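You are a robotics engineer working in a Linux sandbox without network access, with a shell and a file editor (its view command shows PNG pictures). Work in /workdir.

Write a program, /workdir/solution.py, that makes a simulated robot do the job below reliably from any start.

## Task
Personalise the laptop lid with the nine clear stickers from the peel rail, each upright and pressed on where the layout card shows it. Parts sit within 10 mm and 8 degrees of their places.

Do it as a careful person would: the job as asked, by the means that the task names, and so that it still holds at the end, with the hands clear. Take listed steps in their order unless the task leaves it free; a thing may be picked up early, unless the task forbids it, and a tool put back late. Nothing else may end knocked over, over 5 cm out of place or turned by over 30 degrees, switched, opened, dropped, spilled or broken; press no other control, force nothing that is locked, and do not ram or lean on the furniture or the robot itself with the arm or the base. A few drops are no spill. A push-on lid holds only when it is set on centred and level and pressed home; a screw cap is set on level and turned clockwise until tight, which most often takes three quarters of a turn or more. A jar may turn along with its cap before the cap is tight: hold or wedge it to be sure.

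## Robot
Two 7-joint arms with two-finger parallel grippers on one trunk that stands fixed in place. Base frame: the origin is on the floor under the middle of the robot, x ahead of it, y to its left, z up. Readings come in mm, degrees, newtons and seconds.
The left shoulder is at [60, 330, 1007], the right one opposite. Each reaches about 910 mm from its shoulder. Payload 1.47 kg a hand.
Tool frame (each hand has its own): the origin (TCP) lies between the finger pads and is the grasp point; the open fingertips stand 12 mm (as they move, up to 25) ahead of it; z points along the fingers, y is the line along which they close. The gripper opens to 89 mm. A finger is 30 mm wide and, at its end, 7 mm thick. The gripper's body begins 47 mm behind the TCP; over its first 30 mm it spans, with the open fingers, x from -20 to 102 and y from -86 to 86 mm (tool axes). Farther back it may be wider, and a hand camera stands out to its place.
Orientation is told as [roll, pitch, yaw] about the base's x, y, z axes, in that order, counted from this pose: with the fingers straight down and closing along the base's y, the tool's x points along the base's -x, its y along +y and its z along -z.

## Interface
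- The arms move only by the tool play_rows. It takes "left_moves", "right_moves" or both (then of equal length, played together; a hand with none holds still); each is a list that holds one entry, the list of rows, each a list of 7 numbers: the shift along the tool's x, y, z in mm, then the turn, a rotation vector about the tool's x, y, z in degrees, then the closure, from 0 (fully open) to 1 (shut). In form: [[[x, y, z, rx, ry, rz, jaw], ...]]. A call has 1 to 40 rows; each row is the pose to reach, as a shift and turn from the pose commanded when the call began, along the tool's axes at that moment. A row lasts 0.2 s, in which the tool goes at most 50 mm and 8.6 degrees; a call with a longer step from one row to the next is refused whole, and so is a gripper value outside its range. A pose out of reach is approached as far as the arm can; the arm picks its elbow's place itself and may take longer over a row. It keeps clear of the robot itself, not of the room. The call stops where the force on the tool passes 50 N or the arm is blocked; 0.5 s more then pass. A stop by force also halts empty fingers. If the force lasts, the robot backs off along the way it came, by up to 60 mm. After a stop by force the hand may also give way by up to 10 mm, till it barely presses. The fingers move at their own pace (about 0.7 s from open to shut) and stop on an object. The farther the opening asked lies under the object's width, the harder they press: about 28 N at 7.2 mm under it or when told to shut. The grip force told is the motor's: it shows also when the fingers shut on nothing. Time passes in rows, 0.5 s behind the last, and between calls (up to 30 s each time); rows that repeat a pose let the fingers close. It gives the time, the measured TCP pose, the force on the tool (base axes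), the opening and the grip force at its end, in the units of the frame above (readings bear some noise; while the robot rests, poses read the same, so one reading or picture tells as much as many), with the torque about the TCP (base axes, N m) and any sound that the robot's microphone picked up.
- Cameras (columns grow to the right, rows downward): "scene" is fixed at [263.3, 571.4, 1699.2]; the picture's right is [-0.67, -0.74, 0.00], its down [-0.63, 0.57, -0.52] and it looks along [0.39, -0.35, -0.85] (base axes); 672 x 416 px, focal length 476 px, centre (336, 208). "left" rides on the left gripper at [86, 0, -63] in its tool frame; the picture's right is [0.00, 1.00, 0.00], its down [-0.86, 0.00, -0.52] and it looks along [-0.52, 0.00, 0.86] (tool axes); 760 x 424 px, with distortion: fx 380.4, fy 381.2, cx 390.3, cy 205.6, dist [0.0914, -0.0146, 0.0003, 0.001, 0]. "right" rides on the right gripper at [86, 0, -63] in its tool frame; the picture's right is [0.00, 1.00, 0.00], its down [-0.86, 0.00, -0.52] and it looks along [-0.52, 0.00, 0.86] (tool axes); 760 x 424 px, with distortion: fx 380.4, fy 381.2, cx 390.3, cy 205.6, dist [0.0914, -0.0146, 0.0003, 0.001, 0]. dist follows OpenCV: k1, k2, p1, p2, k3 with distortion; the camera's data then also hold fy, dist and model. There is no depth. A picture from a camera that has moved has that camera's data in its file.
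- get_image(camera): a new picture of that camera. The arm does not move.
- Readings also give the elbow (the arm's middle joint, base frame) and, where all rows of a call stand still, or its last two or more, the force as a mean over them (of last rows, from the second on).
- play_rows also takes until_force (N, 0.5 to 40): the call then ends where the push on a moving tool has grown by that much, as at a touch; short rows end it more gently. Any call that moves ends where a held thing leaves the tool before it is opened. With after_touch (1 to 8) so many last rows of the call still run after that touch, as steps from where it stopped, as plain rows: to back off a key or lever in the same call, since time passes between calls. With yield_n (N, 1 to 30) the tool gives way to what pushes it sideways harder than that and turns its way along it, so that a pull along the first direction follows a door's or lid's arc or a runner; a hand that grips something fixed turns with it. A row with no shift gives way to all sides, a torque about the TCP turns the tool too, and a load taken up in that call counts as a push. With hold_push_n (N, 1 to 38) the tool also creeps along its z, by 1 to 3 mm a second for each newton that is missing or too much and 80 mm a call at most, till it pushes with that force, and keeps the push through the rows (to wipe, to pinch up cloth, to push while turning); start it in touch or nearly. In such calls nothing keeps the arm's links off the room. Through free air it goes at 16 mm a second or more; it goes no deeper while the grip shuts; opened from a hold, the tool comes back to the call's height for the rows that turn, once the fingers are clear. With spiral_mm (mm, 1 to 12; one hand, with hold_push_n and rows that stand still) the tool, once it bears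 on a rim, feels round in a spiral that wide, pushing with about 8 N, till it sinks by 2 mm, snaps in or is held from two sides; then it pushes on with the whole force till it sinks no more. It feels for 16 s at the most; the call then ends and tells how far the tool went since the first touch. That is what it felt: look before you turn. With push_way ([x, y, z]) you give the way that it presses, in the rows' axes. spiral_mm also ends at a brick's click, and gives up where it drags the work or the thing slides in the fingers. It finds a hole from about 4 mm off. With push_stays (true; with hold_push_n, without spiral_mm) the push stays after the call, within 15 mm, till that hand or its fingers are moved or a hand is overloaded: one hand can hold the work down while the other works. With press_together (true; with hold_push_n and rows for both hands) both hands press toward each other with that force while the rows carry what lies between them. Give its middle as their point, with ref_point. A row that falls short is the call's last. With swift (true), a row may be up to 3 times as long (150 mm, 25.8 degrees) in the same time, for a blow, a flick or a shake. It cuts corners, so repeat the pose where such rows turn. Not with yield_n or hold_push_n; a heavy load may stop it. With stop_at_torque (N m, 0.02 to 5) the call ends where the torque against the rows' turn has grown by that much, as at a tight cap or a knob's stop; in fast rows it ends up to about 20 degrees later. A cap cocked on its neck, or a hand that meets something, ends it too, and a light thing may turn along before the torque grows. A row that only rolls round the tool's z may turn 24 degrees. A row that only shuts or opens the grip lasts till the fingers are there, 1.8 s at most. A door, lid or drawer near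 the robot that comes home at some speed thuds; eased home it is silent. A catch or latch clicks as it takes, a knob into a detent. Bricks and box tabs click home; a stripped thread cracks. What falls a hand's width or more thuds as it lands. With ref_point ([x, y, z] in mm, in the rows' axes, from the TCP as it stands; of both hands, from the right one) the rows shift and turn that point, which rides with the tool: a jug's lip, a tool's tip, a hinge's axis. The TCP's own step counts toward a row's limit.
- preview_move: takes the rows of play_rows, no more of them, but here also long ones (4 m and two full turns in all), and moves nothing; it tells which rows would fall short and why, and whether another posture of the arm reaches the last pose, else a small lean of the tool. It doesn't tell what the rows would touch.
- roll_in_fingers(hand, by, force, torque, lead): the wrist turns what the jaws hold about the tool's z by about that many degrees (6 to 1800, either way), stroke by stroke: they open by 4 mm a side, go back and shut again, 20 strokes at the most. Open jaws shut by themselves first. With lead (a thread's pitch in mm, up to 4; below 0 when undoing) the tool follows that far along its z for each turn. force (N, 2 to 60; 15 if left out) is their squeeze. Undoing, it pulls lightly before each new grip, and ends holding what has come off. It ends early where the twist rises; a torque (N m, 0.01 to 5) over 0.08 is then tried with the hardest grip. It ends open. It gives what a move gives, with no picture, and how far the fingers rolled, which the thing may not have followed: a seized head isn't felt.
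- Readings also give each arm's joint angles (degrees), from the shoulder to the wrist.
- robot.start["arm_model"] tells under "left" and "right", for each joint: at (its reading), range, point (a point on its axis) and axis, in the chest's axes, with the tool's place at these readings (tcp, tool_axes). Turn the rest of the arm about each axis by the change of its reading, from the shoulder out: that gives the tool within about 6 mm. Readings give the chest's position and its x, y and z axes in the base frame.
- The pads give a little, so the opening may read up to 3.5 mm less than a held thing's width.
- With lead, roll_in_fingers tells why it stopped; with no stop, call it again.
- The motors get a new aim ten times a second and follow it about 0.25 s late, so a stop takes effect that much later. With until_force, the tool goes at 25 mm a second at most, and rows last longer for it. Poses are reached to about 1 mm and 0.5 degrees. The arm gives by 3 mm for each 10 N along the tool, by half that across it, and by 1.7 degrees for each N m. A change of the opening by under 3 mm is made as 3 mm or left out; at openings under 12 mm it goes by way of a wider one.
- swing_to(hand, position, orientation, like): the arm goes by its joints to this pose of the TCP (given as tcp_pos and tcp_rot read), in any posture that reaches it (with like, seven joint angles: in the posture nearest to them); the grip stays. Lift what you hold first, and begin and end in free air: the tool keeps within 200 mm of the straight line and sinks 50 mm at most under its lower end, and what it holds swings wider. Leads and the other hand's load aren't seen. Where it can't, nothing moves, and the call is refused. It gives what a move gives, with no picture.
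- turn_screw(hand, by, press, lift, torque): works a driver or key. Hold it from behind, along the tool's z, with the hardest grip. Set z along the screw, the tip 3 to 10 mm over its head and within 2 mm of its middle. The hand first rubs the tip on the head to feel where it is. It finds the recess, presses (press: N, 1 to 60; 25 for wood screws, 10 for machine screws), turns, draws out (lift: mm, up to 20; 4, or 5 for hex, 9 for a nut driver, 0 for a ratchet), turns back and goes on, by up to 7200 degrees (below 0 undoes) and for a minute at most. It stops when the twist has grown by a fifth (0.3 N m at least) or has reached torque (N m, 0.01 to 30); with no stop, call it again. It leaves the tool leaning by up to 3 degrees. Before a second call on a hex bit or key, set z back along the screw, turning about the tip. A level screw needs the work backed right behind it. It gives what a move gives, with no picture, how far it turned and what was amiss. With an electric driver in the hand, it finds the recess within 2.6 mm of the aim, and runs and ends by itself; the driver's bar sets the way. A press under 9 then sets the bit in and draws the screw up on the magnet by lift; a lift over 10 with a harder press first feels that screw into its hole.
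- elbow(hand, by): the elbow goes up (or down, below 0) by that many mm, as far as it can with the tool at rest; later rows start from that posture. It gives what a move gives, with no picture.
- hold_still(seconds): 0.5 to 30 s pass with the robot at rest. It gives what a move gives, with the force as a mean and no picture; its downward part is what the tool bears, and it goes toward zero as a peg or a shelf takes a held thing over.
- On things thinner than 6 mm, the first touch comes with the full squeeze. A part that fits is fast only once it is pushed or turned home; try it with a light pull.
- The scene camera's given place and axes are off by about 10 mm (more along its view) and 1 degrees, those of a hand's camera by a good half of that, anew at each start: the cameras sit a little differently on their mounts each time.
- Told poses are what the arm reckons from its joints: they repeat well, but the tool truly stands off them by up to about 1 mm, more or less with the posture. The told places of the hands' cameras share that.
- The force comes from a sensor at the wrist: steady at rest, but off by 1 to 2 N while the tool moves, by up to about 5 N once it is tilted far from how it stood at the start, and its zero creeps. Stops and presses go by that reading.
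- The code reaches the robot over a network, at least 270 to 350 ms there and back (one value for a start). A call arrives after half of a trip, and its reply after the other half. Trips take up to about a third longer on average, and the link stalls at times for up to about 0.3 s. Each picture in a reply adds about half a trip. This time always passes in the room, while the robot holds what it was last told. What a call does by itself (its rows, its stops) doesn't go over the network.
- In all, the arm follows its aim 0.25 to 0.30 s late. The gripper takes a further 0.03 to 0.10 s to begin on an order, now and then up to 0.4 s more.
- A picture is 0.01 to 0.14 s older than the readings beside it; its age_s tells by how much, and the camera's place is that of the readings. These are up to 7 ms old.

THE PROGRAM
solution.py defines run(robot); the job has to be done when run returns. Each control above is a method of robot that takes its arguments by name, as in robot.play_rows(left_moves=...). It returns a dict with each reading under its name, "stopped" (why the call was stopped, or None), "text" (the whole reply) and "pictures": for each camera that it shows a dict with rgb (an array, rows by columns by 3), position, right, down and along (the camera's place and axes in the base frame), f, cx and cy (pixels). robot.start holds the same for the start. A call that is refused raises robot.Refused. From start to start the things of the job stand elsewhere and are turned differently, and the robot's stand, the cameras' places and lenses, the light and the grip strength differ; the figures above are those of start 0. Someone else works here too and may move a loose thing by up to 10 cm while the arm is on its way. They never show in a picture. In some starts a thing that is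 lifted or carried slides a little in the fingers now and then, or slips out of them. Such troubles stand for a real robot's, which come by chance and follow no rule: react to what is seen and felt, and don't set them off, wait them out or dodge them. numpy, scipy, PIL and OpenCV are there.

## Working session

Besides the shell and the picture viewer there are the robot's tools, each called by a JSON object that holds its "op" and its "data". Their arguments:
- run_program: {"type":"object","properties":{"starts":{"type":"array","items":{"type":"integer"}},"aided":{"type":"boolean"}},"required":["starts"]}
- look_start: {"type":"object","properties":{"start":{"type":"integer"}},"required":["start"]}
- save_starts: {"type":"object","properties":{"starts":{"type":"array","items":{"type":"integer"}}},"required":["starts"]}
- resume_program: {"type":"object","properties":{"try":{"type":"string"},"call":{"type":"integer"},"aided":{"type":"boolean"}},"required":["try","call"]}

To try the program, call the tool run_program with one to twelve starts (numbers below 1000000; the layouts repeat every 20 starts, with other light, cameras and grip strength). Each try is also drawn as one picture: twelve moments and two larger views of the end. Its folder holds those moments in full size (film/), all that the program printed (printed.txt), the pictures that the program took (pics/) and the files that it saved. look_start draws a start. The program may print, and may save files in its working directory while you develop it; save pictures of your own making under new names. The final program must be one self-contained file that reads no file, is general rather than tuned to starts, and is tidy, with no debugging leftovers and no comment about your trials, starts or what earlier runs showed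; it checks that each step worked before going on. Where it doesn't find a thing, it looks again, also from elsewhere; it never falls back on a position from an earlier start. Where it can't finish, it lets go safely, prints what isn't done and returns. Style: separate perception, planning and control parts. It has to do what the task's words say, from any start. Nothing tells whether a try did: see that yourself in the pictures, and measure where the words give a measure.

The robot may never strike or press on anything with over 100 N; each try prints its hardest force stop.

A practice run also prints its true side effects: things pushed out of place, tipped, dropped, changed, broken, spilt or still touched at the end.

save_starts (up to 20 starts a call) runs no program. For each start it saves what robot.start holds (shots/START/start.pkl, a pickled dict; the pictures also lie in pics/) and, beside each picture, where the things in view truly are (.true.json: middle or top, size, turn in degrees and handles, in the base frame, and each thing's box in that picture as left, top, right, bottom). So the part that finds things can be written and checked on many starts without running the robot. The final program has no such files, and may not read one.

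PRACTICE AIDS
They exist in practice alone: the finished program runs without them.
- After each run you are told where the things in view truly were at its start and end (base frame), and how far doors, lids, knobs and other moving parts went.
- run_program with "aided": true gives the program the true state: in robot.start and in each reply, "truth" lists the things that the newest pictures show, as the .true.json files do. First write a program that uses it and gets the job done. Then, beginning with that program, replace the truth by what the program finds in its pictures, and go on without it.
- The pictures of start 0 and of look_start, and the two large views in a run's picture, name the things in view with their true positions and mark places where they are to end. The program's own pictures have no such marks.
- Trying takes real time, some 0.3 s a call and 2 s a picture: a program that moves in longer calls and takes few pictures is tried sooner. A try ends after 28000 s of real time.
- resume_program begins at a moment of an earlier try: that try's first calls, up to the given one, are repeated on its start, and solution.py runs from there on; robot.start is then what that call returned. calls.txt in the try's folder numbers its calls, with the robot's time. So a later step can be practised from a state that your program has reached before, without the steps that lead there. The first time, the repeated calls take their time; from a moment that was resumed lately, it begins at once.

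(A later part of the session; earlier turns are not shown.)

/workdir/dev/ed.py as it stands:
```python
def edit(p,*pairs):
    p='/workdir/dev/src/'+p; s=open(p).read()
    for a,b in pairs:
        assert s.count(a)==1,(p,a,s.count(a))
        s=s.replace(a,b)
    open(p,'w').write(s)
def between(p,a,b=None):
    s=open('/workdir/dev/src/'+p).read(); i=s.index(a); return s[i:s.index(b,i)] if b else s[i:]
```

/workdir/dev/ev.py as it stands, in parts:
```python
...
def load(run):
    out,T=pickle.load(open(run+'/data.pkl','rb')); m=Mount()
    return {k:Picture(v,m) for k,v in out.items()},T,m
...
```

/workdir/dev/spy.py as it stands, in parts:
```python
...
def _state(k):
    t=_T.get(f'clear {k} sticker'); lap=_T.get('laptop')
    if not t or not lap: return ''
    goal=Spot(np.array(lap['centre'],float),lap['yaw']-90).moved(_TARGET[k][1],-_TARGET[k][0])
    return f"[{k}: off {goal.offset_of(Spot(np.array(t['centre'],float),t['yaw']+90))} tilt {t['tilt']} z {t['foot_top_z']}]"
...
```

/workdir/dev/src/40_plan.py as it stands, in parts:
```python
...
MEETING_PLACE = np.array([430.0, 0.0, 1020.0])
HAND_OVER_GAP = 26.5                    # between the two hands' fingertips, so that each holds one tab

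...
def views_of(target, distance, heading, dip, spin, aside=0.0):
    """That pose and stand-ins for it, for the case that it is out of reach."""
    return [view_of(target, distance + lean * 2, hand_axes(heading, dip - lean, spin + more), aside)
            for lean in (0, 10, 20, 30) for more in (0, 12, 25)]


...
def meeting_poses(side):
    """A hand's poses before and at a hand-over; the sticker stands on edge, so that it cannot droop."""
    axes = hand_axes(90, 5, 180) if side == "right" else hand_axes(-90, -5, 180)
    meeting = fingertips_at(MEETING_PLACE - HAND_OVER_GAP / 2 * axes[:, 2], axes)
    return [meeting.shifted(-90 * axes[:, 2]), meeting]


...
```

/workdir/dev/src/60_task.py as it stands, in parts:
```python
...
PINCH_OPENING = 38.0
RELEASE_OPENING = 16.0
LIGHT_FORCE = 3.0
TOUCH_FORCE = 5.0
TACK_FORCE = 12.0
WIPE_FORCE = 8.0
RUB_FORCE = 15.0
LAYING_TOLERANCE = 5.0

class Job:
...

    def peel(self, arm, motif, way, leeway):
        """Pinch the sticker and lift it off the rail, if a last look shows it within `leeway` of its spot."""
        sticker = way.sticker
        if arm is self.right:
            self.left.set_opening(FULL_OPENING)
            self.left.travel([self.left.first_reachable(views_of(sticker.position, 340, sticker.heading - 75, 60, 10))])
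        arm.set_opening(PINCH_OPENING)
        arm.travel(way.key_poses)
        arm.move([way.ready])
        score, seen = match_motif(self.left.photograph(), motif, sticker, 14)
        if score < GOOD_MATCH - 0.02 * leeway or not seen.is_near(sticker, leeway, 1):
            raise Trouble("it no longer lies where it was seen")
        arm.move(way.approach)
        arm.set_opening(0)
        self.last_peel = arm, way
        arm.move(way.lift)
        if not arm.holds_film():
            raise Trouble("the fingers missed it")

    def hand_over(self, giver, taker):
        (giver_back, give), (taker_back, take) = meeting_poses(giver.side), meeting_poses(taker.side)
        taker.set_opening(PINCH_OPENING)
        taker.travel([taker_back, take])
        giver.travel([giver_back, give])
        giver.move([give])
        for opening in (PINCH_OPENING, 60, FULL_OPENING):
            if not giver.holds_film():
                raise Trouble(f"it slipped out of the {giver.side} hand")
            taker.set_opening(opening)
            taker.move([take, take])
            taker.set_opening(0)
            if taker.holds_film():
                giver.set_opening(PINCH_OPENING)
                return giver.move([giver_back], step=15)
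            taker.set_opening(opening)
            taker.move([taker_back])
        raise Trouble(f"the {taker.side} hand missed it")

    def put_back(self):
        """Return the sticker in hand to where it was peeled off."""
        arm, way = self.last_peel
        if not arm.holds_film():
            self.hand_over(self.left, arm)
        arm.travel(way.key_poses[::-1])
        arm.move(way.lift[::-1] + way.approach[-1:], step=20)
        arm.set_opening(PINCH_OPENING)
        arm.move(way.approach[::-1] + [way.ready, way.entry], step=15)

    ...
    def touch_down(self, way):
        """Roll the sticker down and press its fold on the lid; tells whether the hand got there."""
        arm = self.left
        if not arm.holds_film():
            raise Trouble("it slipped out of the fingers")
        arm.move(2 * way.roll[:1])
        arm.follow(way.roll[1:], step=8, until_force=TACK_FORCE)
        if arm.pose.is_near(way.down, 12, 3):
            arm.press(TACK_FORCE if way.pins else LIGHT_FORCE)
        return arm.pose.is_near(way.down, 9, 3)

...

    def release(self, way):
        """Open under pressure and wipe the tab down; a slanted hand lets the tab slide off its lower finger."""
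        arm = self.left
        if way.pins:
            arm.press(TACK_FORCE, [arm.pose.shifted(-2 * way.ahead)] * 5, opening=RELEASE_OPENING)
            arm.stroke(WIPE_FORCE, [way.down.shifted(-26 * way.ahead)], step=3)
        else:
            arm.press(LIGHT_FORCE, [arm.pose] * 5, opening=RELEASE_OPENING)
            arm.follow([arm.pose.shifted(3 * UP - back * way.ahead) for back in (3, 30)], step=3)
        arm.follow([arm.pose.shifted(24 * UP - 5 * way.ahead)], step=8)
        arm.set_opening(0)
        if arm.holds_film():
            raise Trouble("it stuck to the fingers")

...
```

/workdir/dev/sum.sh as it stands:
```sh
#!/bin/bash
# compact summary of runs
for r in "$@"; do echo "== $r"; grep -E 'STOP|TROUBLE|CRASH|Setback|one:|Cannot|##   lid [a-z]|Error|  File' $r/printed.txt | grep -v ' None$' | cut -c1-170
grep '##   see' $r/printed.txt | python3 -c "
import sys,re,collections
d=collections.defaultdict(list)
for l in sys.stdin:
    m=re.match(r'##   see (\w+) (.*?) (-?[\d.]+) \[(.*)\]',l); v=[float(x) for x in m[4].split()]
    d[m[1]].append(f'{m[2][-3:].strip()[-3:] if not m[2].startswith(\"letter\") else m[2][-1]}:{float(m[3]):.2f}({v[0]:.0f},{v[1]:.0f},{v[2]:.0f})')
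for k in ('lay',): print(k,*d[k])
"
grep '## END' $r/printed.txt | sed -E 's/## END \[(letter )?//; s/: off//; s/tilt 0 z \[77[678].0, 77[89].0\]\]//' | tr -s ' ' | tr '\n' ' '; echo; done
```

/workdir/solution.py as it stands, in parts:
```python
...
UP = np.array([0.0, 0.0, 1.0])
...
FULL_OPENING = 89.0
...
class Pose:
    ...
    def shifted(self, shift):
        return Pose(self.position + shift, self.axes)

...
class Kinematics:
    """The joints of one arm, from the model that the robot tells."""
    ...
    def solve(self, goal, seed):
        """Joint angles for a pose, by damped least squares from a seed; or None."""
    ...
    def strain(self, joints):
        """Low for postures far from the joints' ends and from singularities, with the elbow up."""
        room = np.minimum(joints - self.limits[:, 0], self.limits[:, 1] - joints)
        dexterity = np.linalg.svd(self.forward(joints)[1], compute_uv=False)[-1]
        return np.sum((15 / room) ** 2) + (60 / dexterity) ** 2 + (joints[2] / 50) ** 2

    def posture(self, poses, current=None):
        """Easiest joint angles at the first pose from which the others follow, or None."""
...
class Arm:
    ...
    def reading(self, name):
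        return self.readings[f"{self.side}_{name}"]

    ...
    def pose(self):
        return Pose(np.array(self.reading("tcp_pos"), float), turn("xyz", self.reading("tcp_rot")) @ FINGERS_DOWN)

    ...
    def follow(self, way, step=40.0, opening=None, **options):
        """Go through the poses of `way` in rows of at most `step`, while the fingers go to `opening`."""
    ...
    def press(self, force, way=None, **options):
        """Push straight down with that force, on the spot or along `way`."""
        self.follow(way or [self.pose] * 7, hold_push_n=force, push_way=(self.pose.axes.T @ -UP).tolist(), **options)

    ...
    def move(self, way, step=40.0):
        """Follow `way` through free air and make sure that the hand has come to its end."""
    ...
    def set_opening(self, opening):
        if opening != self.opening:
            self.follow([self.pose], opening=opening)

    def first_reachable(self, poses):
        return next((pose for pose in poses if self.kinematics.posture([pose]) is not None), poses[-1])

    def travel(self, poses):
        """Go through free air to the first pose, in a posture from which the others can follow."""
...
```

View /workdir/runs/048_start319/film.png

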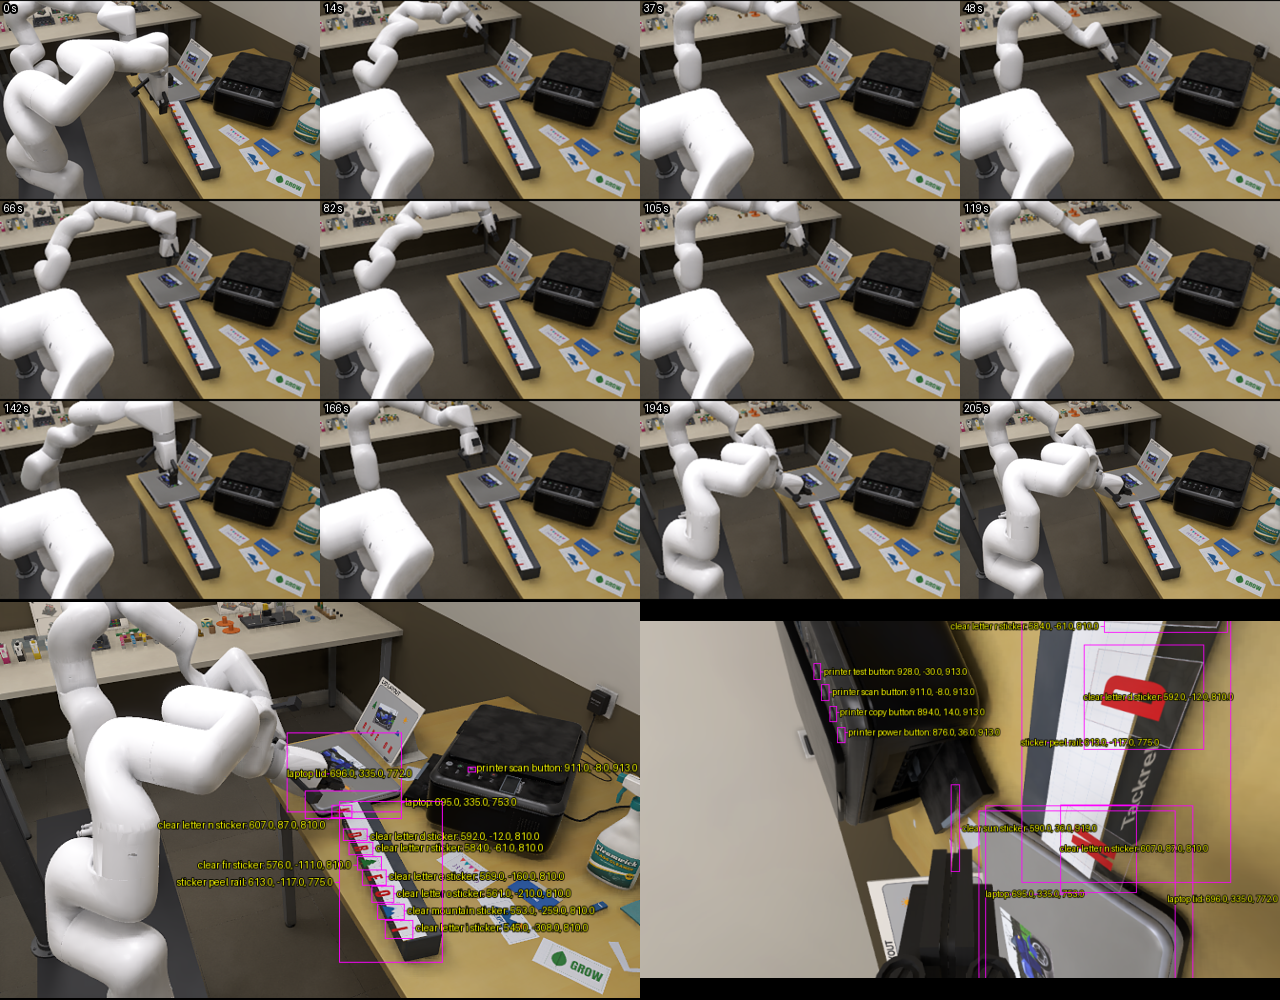

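```bash
cd /workdir/dev; python3 - <<'EOF'
from ed import edit,between
edit('40_plan.py',
 ('''    """A hand's poses before and at a hand-over; the sticker stands on edge, so that it cannot droop."""''',
  '''    """A hand's poses well before and at a hand-over; the sticker stands on edge, so that it cannot droop."""'''),
 ("meeting.shifted(-90 * axes[:, 2])","meeting.shifted(-220 * axes[:, 2])"),
 ("HAND_OVER_GAP = 26.5 ","HAND_OVER_GAP = 26.0 "))
edit('60_task.py',
 ('''LIGHT_FORCE = 3.0
TOUCH_FORCE = 5.0
TACK_FORCE = 12.0
WIPE_FORCE = 8.0
RUB_FORCE = 15.0
''','''LIGHT_FORCE = 4.0
TOUCH_FORCE = 5.0
PIN_FORCE = 12.0
RUB_FORCE = 15.0
ARM_GIVE = 1.0              # mm per newton that a rise must make up before a push is gone
'''),
 ('''        if arm is self.right:
            self.left.set_opening(FULL_OPENING)
            self.left.travel([self.left.first_reachable(views_of(sticker.position, 340, sticker.heading - 75, 60, 10))])
        arm.set_opening(PINCH_OPENING)
''','''        if arm is self.right:
            self.watch(sticker)
        arm.set_opening(PINCH_OPENING)
'''),
 ('''    def peel(self, arm''','''    def watch(self, sticker):
        """Take the left hand to where it sees a sticker on the rail and is out of the right hand's way."""
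        self.left.set_opening(FULL_OPENING)
        self.left.travel([self.left.first_reachable(views_of(sticker.position, 340, sticker.heading - 75, 60, 10))])

    def peel(self, arm'''),
 ('''        taker.set_opening(PINCH_OPENING)
        taker.travel([taker_back, take])
        giver.travel([giver_back, give])
        giver.move([give])
''','''        left_is_further_in = self.left.pose.position[1] < -self.right.pose.position[1]
        for arm in (self.left, self.right) if left_is_further_in else (self.right, self.left):
            arm.travel(meeting_poses(arm.side))
        giver.move([give])
'''),
 ('''            taker.move([take, take])
''','''            taker.move([take.shifted(-40 * take.axes[:, 2]), take, take], step=30)
'''),
 ('''            self.hand_over(self.left, arm)
        arm.travel''','''            self.hand_over(self.left, arm)
        if arm is self.right:
            self.watch(way.sticker)
        arm.travel'''),
 ('''        """Roll the sticker down and press its fold on the lid; tells whether the hand got there."""''',
  '''        """Roll the sticker down till its fold rests on the lid; tells whether the hand got there."""'''),
 ("until_force=TACK_FORCE","until_force=PIN_FORCE"),
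 ("arm.press(TACK_FORCE if way.pins else LIGHT_FORCE)","arm.press(LIGHT_FORCE)"),
 (between('60_task.py','    def release(','        arm.follow([arm.pose.shifted(24 * UP'),
 '''    def release(self, way):
        """Open, stick the sticker fast with the leading finger, then draw back just above it to fold the tab down."""
        arm, force = self.left, LIGHT_FORCE
        arm.press(force, [arm.pose] * 5, opening=RELEASE_OPENING)
        if way.pins:
            arm.press(force := PIN_FORCE)
        clear = arm.pose.shifted(ARM_GIVE * force * UP)
        arm.follow([clear, clear, clear.shifted(-30 * way.ahead)], step=3)
'''))
edit('60_task.py',("taker.move([take.shifted(-40 * take.axes[:, 2]), take, take], step=30)","taker.move([take, take], step=25)"))
EOF
cat > t18.py <<'EOF'
import pickle,glob,numpy as np
exec(open('/workdir/solution.py').read().split('# ---- development')[0])
np.set_printoptions(precision=0,suppress=True)
s=pickle.load(open(sorted(glob.glob('/workdir/shots/*/start.pkl'))[0],'rb'))
for side in ('left','right'):
    k=Kinematics(s,side); P=meeting_poses(side); q=k.posture(P); print(side,q,k.solve(P[1],q),P[0].position,k.strain(q))
EOF
cat > e25.py <<'EOF'

_td=Job.touch_down
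def _touch(self,way):
    r=_td(self,way)
    if not r: print('##   TROUBLE touch_down rejected',self.left.pose.position-way.down.position,self.left.reading('wrist_force'))
    else: print('##   down',self.left.pose.position-way.down.position,self.left.reading('wrist_force'),'dip',round(float(np.degrees(np.arctan2(-way.down.axes[2,2],way.down.axes[:,2]@way.ahead)))),_state(self._m))
    return r
Job.touch_down=_touch
EOF
./mk2.sh spy.py e25.py; python3 t18.py; grep -n "stroke" src/*.py
```

```text
left [ -18.   13.  -10.  132.   70.  112. -149.] [   2.    4.    5.  142.   99.   90. -146.] [430. 256. 998.] 0.7546455365509305
right [ -15.    1.  -12.  132.   67.  106. -138.] [   4.   -3.    6.  141.   94.   80. -138.] [ 430. -256. 1042.] 0.597179346374277
src/40_plan.py:124:        self.strokes = [fingertips_at(lying.point(on - edge, left), down.axes) for on, left in stops]
src/50_control.py:64:    def stroke(self, force, way, step):
src/60_task.py:265:        arm, (middle, *strokes) = self.left, way.strokes
src/60_task.py:270:            arm.stroke(RUB_FORCE, strokes, step=5)
```

{"op": "run_program", "data": {"starts": [319,329,313,310,307,317,315,312], "aided": true}}

```text
start 319: the program ran to its end; ended at 755 s after 341 calls; force stops 0; side effects: none; picture: runs/055_start319/film.png
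truly, at the start (base frame, mm): laptop middle [695.0, 335.0, 753.0], turned 90.0 degrees; clear letter n sticker middle [607.0, 87.0, 810.0], turned -99.0 degrees; clear sun sticker middle [599.0, 37.0, 810.0], turned -99.0 degrees; clear letter d sticker middle [592.0, -12.0, 810.0], turned -99.0 degrees; clear letter r sticker middle [584.0, -61.0, 810.0], turned -99.0 degrees; clear fir sticker middle [576.0, -111.0, 810.0], turned -99.0 degrees; clear letter e sticker middle [569.0, -160.0, 810.0], turned -99.0 degrees; clear letter o sticker middle [561.0, -210.0, 810.0], turned -99.0 degrees; clear mountain sticker middle [553.0, -259.0, 810.0], turned -99.0 degrees; clear letter i sticker middle [545.0, -308.0, 810.0], turned -99.0 degrees; sticker peel rail middle [613.0, -117.0, 775.0], turned -99.0 degrees; laptop lid middle [696.0, 335.0, 772.0], turned to -0.0 degrees (shut 0.0, open 100.0); motorbike sticker middle [716.0, 357.0, 778.0], turned -81.0 degrees
truly, at the end (base frame, mm): laptop middle [695.0, 335.0, 753.0], turned 90.0 degrees; clear letter n sticker middle [623.0, 210.0, 778.0], turned -90.0 degrees; clear sun sticker middle [766.0, 222.0, 778.0], turned -89.0 degrees; clear letter d sticker middle [615.0, 378.0, 778.0], turned -90.0 degrees; clear letter r sticker middle [621.0, 465.0, 778.0], turned -90.0 degrees; clear fir sticker middle [727.0, 474.0, 778.0], turned -90.0 degrees; clear letter e sticker middle [615.0, 336.0, 778.0], turned -90.0 degrees; clear letter o sticker middle [617.0, 253.0, 778.0], turned -90.0 degrees; clear mountain sticker middle [703.0, 221.0, 778.0], turned -91.0 degrees; clear letter i sticker middle [626.0, 421.0, 778.0], turned -90.0 degrees; laptop lid middle [696.0, 335.0, 772.0], turned to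 -0.0 degrees (shut 0.0, open 100.0); motorbike sticker middle [716.0, 357.0, 778.0], turned -81.0 degrees; printer scan button middle [911.0, -8.0, 913.0], slid to -0.0 (shut 0.0, open 2.0)
truly, parts that move: laptop lid turns from 0 (shut) to 100 (open) degrees: -0 at the start, -0 to -0 on the way, -0 at the end; printer tray extension slides from 0 (shut) to 82 (open) mm: 0 at the start, 0 to 0 on the way, 0 at the end; printer paper flap turns from 0 (shut) to 90 (open) degrees: 90 at the start, 90 to 90 on the way, 90 at the end; printer power button slides from 0 (shut) to 2 (open) mm: -0 at the start, -0 to -0 on the way, -0 at the end; printer copy button slides from 0 (shut) to 2 (open) mm: -0 at the start, -0 to -0 on the way, -0 at the end; printer scan button slides from 0 (shut) to 2 (open) mm: -0 at the start, -0 to -0 on the way, -0 at the end; printer test button slides from 0 (shut) to 2 (open) mm: -0 at the start, -0 to -0 on the way, -0 at the end

start 329: the program ran to its end; ended at 659 s after 314 calls; force stops 0; side effects: none; picture: runs/055_start329/film.png
truly, at the start (base frame, mm): laptop middle [596.0, 273.0, 753.0], turned -89.0 degrees; clear letter n sticker middle [578.0, -8.0, 810.0], turned -100.0 degrees; clear sun sticker middle [569.0, -57.0, 810.0], turned -100.0 degrees; clear letter d sticker middle [561.0, -107.0, 810.0], turned -100.0 degrees; clear letter r sticker middle [552.0, -156.0, 810.0], turned -100.0 degrees; clear fir sticker middle [544.0, -205.0, 810.0], turned -100.0 degrees; clear letter e sticker middle [535.0, -255.0, 810.0], turned -100.0 degrees; clear letter o sticker middle [527.0, -304.0, 810.0], turned -100.0 degrees; clear mountain sticker middle [518.0, -353.0, 810.0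], turned -100.0 degrees; clear letter i sticker middle [510.0, -402.0, 810.0], turned -100.0 degrees; sticker peel rail middle [581.0, -212.0, 775.0], turned -100.0 degrees; motorbike sticker middle [576.0, 250.0, 778.0], turned 100.0 degrees; laptop lid middle [595.0, 273.0, 772.0], turned to -0.0 degrees (shut 0.0, open 100.0); backing of the hello sticker middle [772.0, -210.0, 740.0], turned -77.0 degrees; clear hello sticker middle [774.0, -219.0, 740.0], turned -77.0 degrees; backing of the explore sticker middle [762.0, -372.0, 740.0], turned -97.0 degrees
truly, at the end (base frame, mm): laptop middle [596.0, 273.0, 753.0], turned -89.0 degrees; clear letter n sticker middle [666.0, 401.0, 778.0], turned 91.0 degrees; clear sun sticker middle [515.0, 386.0, 778.0], turned 91.0 degrees; clear letter d sticker middle [682.0, 231.0, 778.0], turned 91.0 degrees; clear letter r sticker middle [671.0, 145.0, 778.0], turned 92.0 degrees; clear fir sticker middle [569.0, 133.0, 778.0], turned 92.0 degrees; clear letter e sticker middle [671.0, 273.0, 778.0], turned 91.0 degrees; clear letter o sticker middle [680.0, 358.0, 778.0], turned 90.0 degrees; clear mountain sticker middle [581.0, 387.0, 778.0], turned 91.0 degrees; clear letter i sticker middle [681.0, 191.0, 778.0], turned 91.0 degrees; motorbike sticker middle [576.0, 250.0, 778.0], turned 100.0 degrees; laptop lid middle [595.0, 273.0, 772.0], turned to -0.0 degrees (shut 0.0, open 100.0); printer power button middle [826.0, -14.0, 913.0], slid to -0.0 (shut 0.0, open 2.0); printer copy button middle [844.0, -36.0, 913.0], slid to -0.0 (shut 0.0, open 2.0); printer scan button middle [861.0, -58.0, 913.0], slid to -0.0 (shut 0.0, open 2.0); printer test button middle [878.0, -80.0, 913.0], slid to -0.0 (shut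 0.0, open 2.0)
truly, parts that move: laptop lid turns from 0 (shut) to 100 (open) degrees: -0 at the start, -0 to -0 on the way, -0 at the end; printer power button slides from 0 (shut) to 2 (open) mm: -0 at the start, -0 to -0 on the way, -0 at the end; printer copy button slides from 0 (shut) to 2 (open) mm: -0 at the start, -0 to -0 on the way, -0 at the end; printer tray extension slides from 0 (shut) to 82 (open) mm: 0 at the start, 0 to 0 on the way, 0 at the end; printer paper flap turns from 0 (shut) to 90 (open) degrees: 90 at the start, 90 to 90 on the way, 90 at the end; printer scan button slides from 0 (shut) to 2 (open) mm: -0 at the start, -0 to -0 on the way, -0 at the end; printer test button slides from 0 (shut) to 2 (open) mm: -0 at the start, -0 to -0 on the way, -0 at the end; printer stop button slides from 0 (shut) to 2 (open) mm: -0 at the start, -0 to -0 on the way, -0 at the end

start 313: the program ran to its end; ended at 699 s after 330 calls; force stops 0; side effects: none; picture: runs/055_start313/film.png
truly, at the start (base frame, mm): laptop middle [695.0, 335.0, 753.0], turned 90.0 degrees; clear letter n sticker middle [585.0, 35.0, 810.0], turned -89.0 degrees; clear sun sticker middle [586.0, -15.0, 810.0], turned -89.0 degrees; clear letter d sticker middle [586.0, -65.0, 810.0], turned -89.0 degrees; clear letter r sticker middle [587.0, -114.0, 810.0], turned -89.0 degrees; clear fir sticker middle [587.0, -164.0, 810.0], turned -89.0 degrees; clear letter e sticker middle [588.0, -214.0, 810.0], turned -89.0 degrees; clear letter o sticker middle [588.0, -264.0, 810.0], turned -89.0 degrees; clear mountain sticker middle [589.0, -314.0, 810.0], turned -89.0 degrees; clear letter i sticker middle [589.0, -364.0, 810.0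], turned -89.0 degrees; laptop lid middle [696.0, 335.0, 772.0], turned to -0.0 degrees (shut 0.0, open 100.0); motorbike sticker middle [716.0, 357.0, 778.0], turned -81.0 degrees; sticker peel rail middle [625.0, -164.0, 775.0], turned -89.0 degrees
truly, at the end (base frame, mm): laptop middle [695.0, 335.0, 753.0], turned 90.0 degrees; clear letter n sticker middle [624.0, 208.0, 778.0], turned -90.0 degrees; clear sun sticker middle [765.0, 220.0, 778.0], turned -90.0 degrees; clear letter d sticker middle [621.0, 378.0, 778.0], turned -90.0 degrees; clear letter r sticker middle [615.0, 462.0, 778.0], turned -90.0 degrees; clear fir sticker middle [721.0, 471.0, 778.0], turned -89.0 degrees; clear letter e sticker middle [617.0, 334.0, 778.0], turned -90.0 degrees; clear letter o sticker middle [615.0, 253.0, 778.0], turned -90.0 degrees; clear mountain sticker middle [705.0, 220.0, 778.0], turned -90.0 degrees; clear letter i sticker middle [617.0, 420.0, 778.0], turned -90.0 degrees; laptop lid middle [696.0, 335.0, 772.0], turned to -0.0 degrees (shut 0.0, open 100.0); motorbike sticker middle [716.0, 357.0, 778.0], turned -81.0 degrees
truly, parts that move: laptop lid turns from 0 (shut) to 100 (open) degrees: -0 at the start, -0 to -0 on the way, -0 at the end; printer tray extension slides from 0 (shut) to 82 (open) mm: 0 at the start, 0 to 0 on the way, 0 at the end; printer paper flap turns from 0 (shut) to 90 (open) degrees: 90 at the start, 90 to 90 on the way, 90 at the end; printer power button slides from 0 (shut) to 2 (open) mm: -0 at the start, -0 to -0 on the way, -0 at the end; printer copy button slides from 0 (shut) to 2 (open) mm: -0 at the start, -0 to -0 on the way, -0 at the end; printer scan button slides from 0 (shut) to 2 (open) mm: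 -0 at the start, -0 to -0 on the way, -0 at the end; printer pickup roller turns from 0 (shut) to 360 (open) degrees: 0 at the start, 0 to 0 on the way, 0 at the end; printer test button slides from 0 (shut) to 2 (open) mm: -0 at the start, -0 to -0 on the way, -0 at the end

start 310: the program ran to its end; ended at 718 s after 329 calls; force stops 1, the hardest at 50 N; side effects: none; picture: runs/055_start310/film.png
truly, at the start (base frame, mm): laptop middle [695.0, 285.0, 753.0], turned 90.0 degrees; clear letter n sticker middle [634.0, 37.0, 810.0], turned -97.0 degrees; clear sun sticker middle [628.0, -13.0, 810.0], turned -97.0 degrees; clear letter d sticker middle [622.0, -62.0, 810.0], turned -97.0 degrees; clear letter r sticker middle [616.0, -112.0, 810.0], turned -97.0 degrees; clear fir sticker middle [610.0, -162.0, 810.0], turned -97.0 degrees; clear letter e sticker middle [604.0, -211.0, 810.0], turned -97.0 degrees; clear letter o sticker middle [598.0, -261.0, 810.0], turned -97.0 degrees; clear mountain sticker middle [593.0, -310.0, 810.0], turned -97.0 degrees; clear letter i sticker middle [587.0, -360.0, 810.0], turned -97.0 degrees; sticker peel rail middle [648.0, -166.0, 775.0], turned -97.0 degrees
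truly, at the end (base frame, mm): laptop middle [695.0, 285.0, 753.0], turned 90.0 degrees; clear letter n sticker middle [615.0, 158.0, 778.0], turned -90.0 degrees; clear sun sticker middle [762.0, 171.0, 778.0], turned -90.0 degrees; clear letter d sticker middle [622.0, 328.0, 778.0], turned -90.0 degrees; clear letter r sticker middle [620.0, 413.0, 778.0], turned -90.0 degrees; clear fir sticker middle [726.0, 424.0, 778.0], turned -90.0 degrees; clear letter e sticker middle [615.0, 285.0, 778.0], turned -90.0 degrees; clear letter o sticker middle [620.0, 201.0, 779.0], turned -91.0 degrees; clear mountain sticker middle [704.0, 170.0, 778.0], turned -89.0 degrees; clear letter i sticker middle [616.0, 370.0, 778.0], turned -90.0 degrees; laptop lid middle [696.0, 285.0, 772.0], turned to -0.0 degrees (shut 0.0, open 100.0); motorbike sticker middle [716.0, 307.0, 778.0], turned -81.0 degrees; printer tray extension middle [944.0, 144.0, 766.0], slid to 0.0 (shut 0.0, open 82.0); printer paper flap middle [940.0, 126.0, 763.0], turned to 90.0 degrees (shut 0.0, open 90.0); backing paper scrap middle [911.0, 207.0, 740.0], its own corners [[863.0, 199.0, 740.0], [883.0, 177.0, 740.0], [916.0, 171.0, 740.0], [927.0, 249.0, 740.0]], 100% lying open; layout card middle [925.0, 390.0, 829.0], turned -88.0 degrees
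truly, parts that move: laptop lid turns from 0 (shut) to 100 (open) degrees: -0 at the start, -0 to -0 on the way, -0 at the end; printer tray extension slides from 0 (shut) to 82 (open) mm: 0 at the start, 0 to 0 on the way, 0 at the end; printer paper flap turns from 0 (shut) to 90 (open) degrees: 90 at the start, 90 to 90 on the way, 90 at the end; printer power button slides from 0 (shut) to 2 (open) mm: -0 at the start, -0 to -0 on the way, -0 at the end; printer copy button slides from 0 (shut) to 2 (open) mm: -0 at the start, -0 to -0 on the way, -0 at the end; printer scan button slides from 0 (shut) to 2 (open) mm: -0 at the start, -0 to -0 on the way, -0 at the end; printer test button slides from 0 (shut) to 2 (open) mm: -0 at the start, -0 to -0 on the way, -0 at the end

start 307: the program ran to its end; ended at 727 s after 328 calls; force stops 0; side effects: none; picture: runs/055_start307/film.png
truly, at the start (base frame, mm): laptop middle [695.0, 335.0, 753.0], turned 90.0 degrees; clear letter n sticker middle [599.0, 70.0, 810.0], turned -89.0 degrees; clear sun sticker middle [599.0, 20.0, 810.0], turned -89.0 degrees; clear letter d sticker middle [600.0, -30.0, 810.0], turned -89.0 degrees; clear letter r sticker middle [601.0, -80.0, 810.0], turned -89.0 degrees; clear fir sticker middle [601.0, -130.0, 810.0], turned -89.0 degrees; clear letter e sticker middle [602.0, -180.0, 810.0], turned -89.0 degrees; clear letter o sticker middle [603.0, -230.0, 810.0], turned -89.0 degrees; clear mountain sticker middle [604.0, -280.0, 810.0], turned -89.0 degrees; clear letter i sticker middle [604.0, -330.0, 810.0], turned -89.0 degrees; laptop lid middle [696.0, 335.0, 772.0], turned to -0.0 degrees (shut 0.0, open 100.0); motorbike sticker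 middle [716.0, 357.0, 778.0], turned -81.0 degrees; printer power button middle [876.0, 36.0, 913.0], slid to -0.0 (shut 0.0, open 2.0); printer copy button middle [894.0, 14.0, 913.0], slid to -0.0 (shut 0.0, open 2.0); sticker peel rail middle [639.0, -130.0, 775.0], turned -89.0 degrees; printer scan button middle [911.0, -8.0, 913.0], slid to -0.0 (shut 0.0, open 2.0)
truly, at the end (base frame, mm): laptop middle [695.0, 335.0, 753.0], turned 90.0 degrees; clear letter n sticker middle [619.0, 208.0, 778.0], turned -91.0 degrees; clear sun sticker middle [764.0, 220.0, 778.0], turned -90.0 degrees; clear letter d sticker middle [619.0, 378.0, 778.0], turned -90.0 degrees; clear letter r sticker middle [615.0, 462.0, 778.0], turned -90.0 degrees; clear fir sticker middle [726.0, 472.0, 778.0], turned -90.0 degrees; clear letter e sticker middle [615.0, 335.0, 778.0], turned -90.0 degrees; clear letter o sticker middle [620.0, 251.0, 778.0], turned -90.0 degrees; clear mountain sticker middle [706.0, 219.0, 778.0], turned -90.0 degrees; clear letter i sticker middle [617.0, 417.0, 778.0], turned -92.0 degrees; printer power button middle [876.0, 36.0, 913.0], slid to -0.0 (shut 0.0, open 2.0); laptop lid middle [696.0, 335.0, 772.0], turned to -0.0 degrees (shut 0.0, open 100.0); motorbike sticker middle [716.0, 357.0, 778.0], turned -81.0 degrees; printer copy button middle [894.0, 14.0, 913.0], slid to -0.0 (shut 0.0, open 2.0); printer scan button middle [911.0, -8.0, 913.0], slid to -0.0 (shut 0.0, open 2.0); printer test button middle [928.0, -30.0, 913.0], slid to -0.0 (shut 0.0, open 2.0)
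truly, parts that move: laptop lid turns from 0 (shut) to 100 (open) degrees: -0 at the start, -0 to -0 on the way, -0 at the end; printer power button slides from 0 (shut) to 2 (open) mm: -0 at the start, -0 to -0 on the way, -0 at the end; printer copy button slides from 0 (shut) to 2 (open) mm: -0 at the start, -0 to -0 on the way, -0 at the end; printer scan button slides from 0 (shut) to 2 (open) mm: -0 at the start, -0 to -0 on the way, -0 at the end; printer tray extension slides from 0 (shut) to 82 (open) mm: 0 at the start, 0 to 0 on the way, 0 at the end; printer paper flap turns from 0 (shut) to 90 (open) degrees: 90 at the start, 90 to 90 on the way, 90 at the end; printer test button slides from 0 (shut) to 2 (open) mm: -0 at the start, -0 to -0 on the way, -0 at the end

start 317: the program ran to its end; ended at 668 s after 313 calls; force stops 0; side effects: none; picture: runs/055_start317/film.png
truly, at the start (base frame, mm): laptop middle [645.0, 335.0, 753.0], turned 90.0 degrees; clear letter n sticker middle [559.0, 60.0, 810.0], turned -99.0 degrees; clear sun sticker middle [551.0, 10.0, 810.0], turned -99.0 degrees; clear letter d sticker middle [543.0, -39.0, 810.0], turned -99.0 degrees; clear letter r sticker middle [536.0, -88.0, 810.0], turned -99.0 degrees; clear fir sticker middle [528.0, -138.0, 810.0], turned -99.0 degrees; clear letter e sticker middle [520.0, -187.0, 810.0], turned -99.0 degrees; clear letter o sticker middle [512.0, -237.0, 810.0], turned -99.0 degrees; clear mountain sticker middle [504.0, -286.0, 810.0], turned -99.0 degrees; clear letter i sticker middle [497.0, -335.0, 810.0], turned -99.0 degrees; sticker peel rail middle [565.0, -144.0, 775.0], turned -99.0 degrees; backing of the hello sticker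 middle [772.0, -160.0, 740.0], turned -77.0 degrees; clear hello sticker middle [774.0, -169.0, 740.0], turned -77.0 degrees
truly, at the end (base frame, mm): laptop middle [645.0, 335.0, 753.0], turned 90.0 degrees; clear letter n sticker middle [566.0, 208.0, 778.0], turned -91.0 degrees; clear sun sticker middle [714.0, 220.0, 778.0], turned -90.0 degrees; clear letter d sticker middle [565.0, 379.0, 778.0], turned -90.0 degrees; clear letter r sticker middle [570.0, 462.0, 778.0], turned -90.0 degrees; clear fir sticker middle [678.0, 471.0, 778.0], turned -90.0 degrees; clear letter e sticker middle [571.0, 335.0, 778.0], turned -90.0 degrees; clear letter o sticker middle [566.0, 253.0, 778.0], turned -90.0 degrees; clear mountain sticker middle [657.0, 221.0, 778.0], turned -90.0 degrees; clear letter i sticker middle [572.0, 421.0, 778.0], turned -90.0 degrees; motorbike sticker middle [666.0, 357.0, 778.0], turned -81.0 degrees; laptop lid middle [646.0, 335.0, 772.0], turned to -0.0 degrees (shut 0.0, open 100.0)
truly, parts that move: laptop lid turns from 0 (shut) to 100 (open) degrees: -0 at the start, -0 to -0 on the way, -0 at the end; printer power button slides from 0 (shut) to 2 (open) mm: -0 at the start, -0 to -0 on the way, -0 at the end; printer tray extension slides from 0 (shut) to 82 (open) mm: 0 at the start, 0 to 0 on the way, 0 at the end; printer paper flap turns from 0 (shut) to 90 (open) degrees: 90 at the start, 90 to 90 on the way, 90 at the end; printer copy button slides from 0 (shut) to 2 (open) mm: -0 at the start, -0 to -0 on the way, -0 at the end; printer scan button slides from 0 (shut) to 2 (open) mm: -0 at the start, -0 to -0 on the way, -0 at the end; printer test button slides from 0 (shut) to 2 (open) mm: -0 at the start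, -0 to -0 on the way, -0 at the end

start 315: the program ran to its end; ended at 690 s after 313 calls; force stops 0; side effects: none; picture: runs/055_start315/film.png
truly, at the start (base frame, mm): laptop middle [695.0, 335.0, 753.0], turned 90.0 degrees; clear letter n sticker middle [612.0, 49.0, 810.0], turned -97.0 degrees; clear sun sticker middle [606.0, -1.0, 810.0], turned -97.0 degrees; clear letter d sticker middle [600.0, -51.0, 810.0], turned -97.0 degrees; clear letter r sticker middle [594.0, -100.0, 810.0], turned -97.0 degrees; clear fir sticker middle [587.0, -150.0, 810.0], turned -97.0 degrees; clear letter e sticker middle [581.0, -199.0, 810.0], turned -97.0 degrees; clear letter o sticker middle [575.0, -249.0, 810.0], turned -97.0 degrees; clear mountain sticker middle [569.0, -299.0, 810.0], turned -97.0 degrees; clear letter i sticker middle [563.0, -348.0, 810.0], turned -97.0 degrees; sticker peel rail middle [625.0, -155.0, 775.0], turned -97.0 degrees; laptop lid middle [696.0, 335.0, 772.0], turned to -0.0 degrees (shut 0.0, open 100.0); motorbike sticker middle [716.0, 357.0, 778.0], turned -81.0 degrees; backing of the explore sticker middle [812.0, -322.0, 740.0], turned -97.0 degrees; clear explore sticker middle [811.0, -331.0, 740.0], turned -97.0 degrees; backing of the hello sticker middle [822.0, -160.0, 740.0], turned -77.0 degrees
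truly, at the end (base frame, mm): laptop middle [695.0, 335.0, 753.0], turned 90.0 degrees; clear letter n sticker middle [621.0, 208.0, 778.0], turned -90.0 degrees; clear sun sticker middle [765.0, 221.0, 778.0], turned -90.0 degrees; clear letter d sticker middle [620.0, 377.0, 778.0], turned -89.0 degrees; clear letter r sticker middle [617.0, 462.0, 778.0], turned -90.0 degrees; clear fir sticker middle [727.0, 472.0, 778.0], turned -90.0 degrees; clear letter e sticker middle [616.0, 335.0, 778.0], turned -90.0 degrees; clear letter o sticker middle [616.0, 253.0, 778.0], turned -90.0 degrees; clear mountain sticker middle [705.0, 219.0, 778.0], turned -93.0 degrees; clear letter i sticker middle [622.0, 421.0, 778.0], turned -92.0 degrees; motorbike sticker middle [716.0, 357.0, 778.0], turned -81.0 degrees; laptop lid middle [696.0, 335.0, 772.0], turned to -0.0 degrees (shut 0.0, open 100.0); layout card middle [917.0, 446.0, 829.0], turned -91.0 degrees
truly, parts that move: laptop lid turns from 0 (shut) to 100 (open) degrees: -0 at the start, -0 to -0 on the way, -0 at the end; printer tray extension slides from 0 (shut) to 82 (open) mm: 0 at the start, 0 to 0 on the way, 0 at the end; printer paper flap turns from 0 (shut) to 90 (open) degrees: 90 at the start, 90 to 90 on the way, 90 at the end; printer power button slides from 0 (shut) to 2 (open) mm: -0 at the start, -0 to -0 on the way, -0 at the end; printer copy button slides from 0 (shut) to 2 (open) mm: -0 at the start, -0 to -0 on the way, -0 at the end; printer scan button slides from 0 (shut) to 2 (open) mm: -0 at the start, -0 to -0 on the way, -0 at the end; printer test button slides from 0 (shut) to 2 (open) mm: -0 at the start, -0 to -0 on the way, -0 at the end; printer scanner unit turns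 from 0 (shut) to 62 (open) degrees: -0 at the start, -0 to -0 on the way, -0 at the end

start 312: the program ran to its end; ended at 7 s after 3 calls; force stops 0; side effects: none; picture: runs/055_start312/film.png
truly, at the start (base frame, mm): laptop middle [645.0, 285.0, 753.0], turned 90.0 degrees; clear letter n sticker middle [620.0, 54.0, 810.0], turned -102.0 degrees; clear sun sticker middle [610.0, 5.0, 810.0], turned -102.0 degrees; clear letter d sticker middle [600.0, -44.0, 810.0], turned -102.0 degrees; clear letter r sticker middle [590.0, -93.0, 810.0], turned -102.0 degrees; clear fir sticker middle [580.0, -142.0, 810.0], turned -102.0 degrees; clear letter e sticker middle [570.0, -191.0, 810.0], turned -102.0 degrees; clear letter o sticker middle [560.0, -240.0, 810.0], turned -102.0 degrees; clear mountain sticker middle [550.0, -289.0, 810.0], turned -102.0 degrees; clear letter i sticker middle [540.0, -338.0, 810.0], turned -102.0 degrees; sticker peel rail middle [616.0, -150.0, 775.0], turned -102.0 degrees; laptop lid middle [646.0, 285.0, 772.0], turned to -0.0 degrees (shut 0.0, open 100.0); motorbike sticker middle [666.0, 307.0, 778.0], turned -81.0 degrees
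truly, at the end (base frame, mm): laptop middle [645.0, 285.0, 753.0], turned 90.0 degrees; clear letter n sticker middle [620.0, 54.0, 810.0], turned -102.0 degrees; clear sun sticker middle [610.0, 5.0, 810.0], turned -102.0 degrees; clear letter d sticker middle [600.0, -44.0, 810.0], turned -102.0 degrees; motorbike sticker middle [666.0, 307.0, 778.0], turned -81.0 degrees; laptop lid middle [646.0, 285.0, 772.0], turned to -0.0 degrees (shut 0.0, open 100.0)
truly, parts that move: laptop lid turns from 0 (shut) to 100 (open) degrees: -0 at the start, -0 to -0 on the way, -0 at the end
```

```bash
cd /workdir/dev; ./sum.sh ../runs/055_*; grep -c REFUSED ../runs/055_*/printed.txt | sed 's/.*start//' | tr '\n' ' '
```

```text
== ../runs/055_start307
##   STOP call 134 play_rows stopped in row 6 (left hand): the held thing left the tool; the commanded pose is now the measured one [] clock: 329.4 left_tcp_pos: [690.4, 
Done: all 9 stickers are pressed on where the card shows them.
lay sun:0.77(-0,-1,-3) fir:0.87(0,-1,-3) ain:0.89(-0,-1,0) r:0.63(-3,0,-6) n:0.88(-0,-1,3) i:0.97(0,-4,-3) o:0.90(-0,-2,-3) d:0.88(-1,-0,0) e:0.87(-1,1,-6)
fir [-0.4 1.6 0. ]  sun [-1.2 0.9 0. ]  mountain [ 4. -0.1 0. ]  r [-1. 0.2 0. ]  i [ 1. -2.5 -2. ]  d [3. 1. 0.]  e [-1. 1. 0.]  o [4. 0.3 0. ]  n [ 3. 0.5 -1. ]  
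== ../runs/055_start310
##   STOP call 316 play_rows stopped in row 3 (left hand): the force on the tool passed its limit at 50 N (the readings are from after the stop); the commanded pose is no
Done: all 9 stickers are pressed on where the card shows them.
lay sun:0.73(-1,-1,0) fir:0.78(-1,-1,-3) ain:0.91(-1,-1,3) n:0.90(-0,-0,3) o:0.93(-1,-0,-3) r:0.88(-2,-0,3) e:0.88(-2,0,-3) i:0.95(-1,-0,0) d:0.89(-1,-1,3)
fir [-0.4 3.6 0. ]  sun [-3.2 1.9 0. ]  mountain [2. 0.9 1. ]  r [4. 1.2 0. ]  i [0. 0.5 0. ]  d [6. 1. 0.]  e [-1. 1. 0.]  o [ 4. 0.3 -1. ] tilt 7 z [777.0, 780.0]] n [-1. 0.5 0. ]  
== ../runs/055_start312
## CRASH Traceback (most recent call last):
  File "solution.py", line 1311, in run
  File "solution.py", line 1236, in run
  File "solution.py", line 1218, in do
  File "solution.py", line 938, in study_lid_and_card
  File "solution.py", line 376, in find_card
  File "solution.py", line 370, in plain_marks
ValueError: zero-size array to reduction operation minimum which has no identity
lay
fir [ -96.4 -562.4 -12. ] tilt 0 z [810.0, 810.0]] sun [-105.2 -164.1 -12. ] tilt 0 z [810.0, 810.0]] mountain [-102. -458.1 -12. ] tilt 0 z [810.0, 810.0]] r [ 24. -504.8 -12. ] tilt 0 z [810.0, 810.0]] i [ -26. -707.5 -12. ] tilt 0 z [810.0, 810.0]] d [ 34. -371. -12.] tilt 0 z [810.0, 810.0]] e [ 4. -475. -12.] tilt 0 z [810.0, 810.0]] o [ -6. -440.7 -12. ] tilt 0 z [810.0, 810.0]] n [ 54. -103.5 -12. ] tilt 0 z [810.0, 810.0]] 
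== ../runs/055_start313
##   STOP call 189 play_rows stopped in row 6 (left hand): the held thing left the tool; the commanded pose is now the measured one [] clock: 420.2 left_tcp_pos: [609.4, 
Done: all 9 stickers are pressed on where the card shows them.
lay sun:0.83(0,-1,0) fir:0.89(1,-1,0) ain:0.86(-0,-0,3) r:0.88(-0,-0,6) n:0.90(1,-0,0) i:0.96(0,-1,-3) o:0.90(-1,0,0) d:0.88(0,0,0) e:0.87(-1,-1,-3)
fir [-5.4 0.6 1. ]  sun [-0.2 0.9 0. ]  mountain [3. 0.9 0. ]  r [-1. 0.2 0. ]  i [1. 0.5 0. ]  d [5. 1. 0.]  e [1. 0. 0.]  o [-1. 2.3 0. ]  n [8. 0.5 0. ]  
== ../runs/055_start315
Done: all 9 stickers are pressed on where the card shows them.
lay sun:0.85(0,-0,-3) fir:0.85(1,-1,0) ain:0.87(1,-1,0) r:0.88(0,-1,3) n:0.89(0,-1,3) i:0.93(2,0,0) o:0.91(-0,0,0) d:0.89(0,-2,3) e:0.88(-0,0,-3)
fir [0.6 1.6 0. ]  sun [-0.2 1.9 0. ]  mountain [ 3. -0.1 -3. ]  r [1. 0.2 0. ]  i [ 6. 1.5 -2. ]  d [4. 0. 1.]  e [0. 1. 0.]  o [0. 2.3 0. ]  n [5. 0.5 0. ]  
== ../runs/055_start317
##   STOP call 122 play_rows stopped in row 6 (left hand): the held thing left the tool; the commanded pose is now the measured one [] clock: 277.4 left_tcp_pos: [642.3, 
Done: all 9 stickers are pressed on where the card shows them.
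lay sun:0.80(0,-2,-3) fir:0.72(2,-2,6) ain:0.33(-0,0,-6) r:0.82(0,-1,6) n:0.88(0,-2,3) i:0.96(1,1,-3) o:0.85(0,-0,-3) d:0.84(-0,-0,3) e:0.82(-0,-0,-3)
fir [1.6 0.6 0. ]  sun [-1.2 0.9 0. ]  mountain [5. 1.9 0. ]  r [4. 0.2 0. ]  i [6. 1.5 0. ]  d [-1. 2. 0.]  e [5. 1. 0.]  o [0. 2.3 0. ]  n [ 0. 0.5 -1. ]  
== ../runs/055_start319
##   TROUBLE in read_card only 3 stickers were read off the card
##   STOP call 132 play_rows stopped in row 4 (left hand): the held thing left the tool; the commanded pose is now the measured one [] clock: 335.9 left_tcp_pos: [733.4, 
##   STOP call 188 play_rows stopped in row 6 (left hand): the held thing left the tool; the commanded pose is now the measured one [] clock: 453.4 left_tcp_pos: [608.4, 
##   STOP call 215 play_rows stopped in row 7 (left hand): the held thing left the tool; the commanded pose is now the measured one [] clock: 507.4 left_tcp_pos: [608.2, 
Done: all 9 stickers are pressed on where the card shows them.
lay sun:0.74(1,0,-3) fir:0.84(0,1,-3) ain:0.71(-0,1,-6) r:0.79(-0,1,3) n:0.84(1,-1,3) i:0.91(1,1,0) o:0.83(-0,0,-3) d:0.83(-0,-0,0) e:0.80(-1,-0,-3)
fir [0.6 3.6 0. ]  sun [0.8 2.9 1. ]  mountain [ 1. 1.9 -1. ]  r [5. 3.2 0. ]  i [10. 1.5 0. ]  d [-1. 1. 0.]  e [-1. 2. 0.]  o [1. 2.3 0. ]  n [7. 2.5 0. ]  
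== ../runs/055_start329
##   STOP call 180 play_rows stopped in row 5 (left hand): the held thing left the tool; the commanded pose is now the measured one [] clock: 385.0 left_tcp_pos: [677.9, 
Done: all 9 stickers are pressed on where the card shows them.
lay r:0.95(-0,0,6) i:0.93(-1,-1,0) d:0.93(-0,0,3) e:0.94(-1,1,0) n:0.96(-0,-0,0) o:0.92(-1,-0,0) fir:0.95(-0,2,0) ain:0.91(-1,0,0) sun:0.86(-0,0,0)
fir [-2. 4.1 1. ]  sun [8.8 1.5 0. ]  mountain [6. 1.7 0. ]  r [6.2 2.5 1. ]  i [-4.6 -1. 0. ]  d [-6.3 1.5 0. ]  e [4. 2.3 0. ]  o [-6.5 0.8 -1. ]  n [6.8 0.7 0. ]  
307/printed.txt:3 310/printed.txt:3 312/printed.txt:0 313/printed.txt:2 315/printed.txt:1 317/printed.txt:2 319/printed.txt:2 329/printed.txt:2 
```

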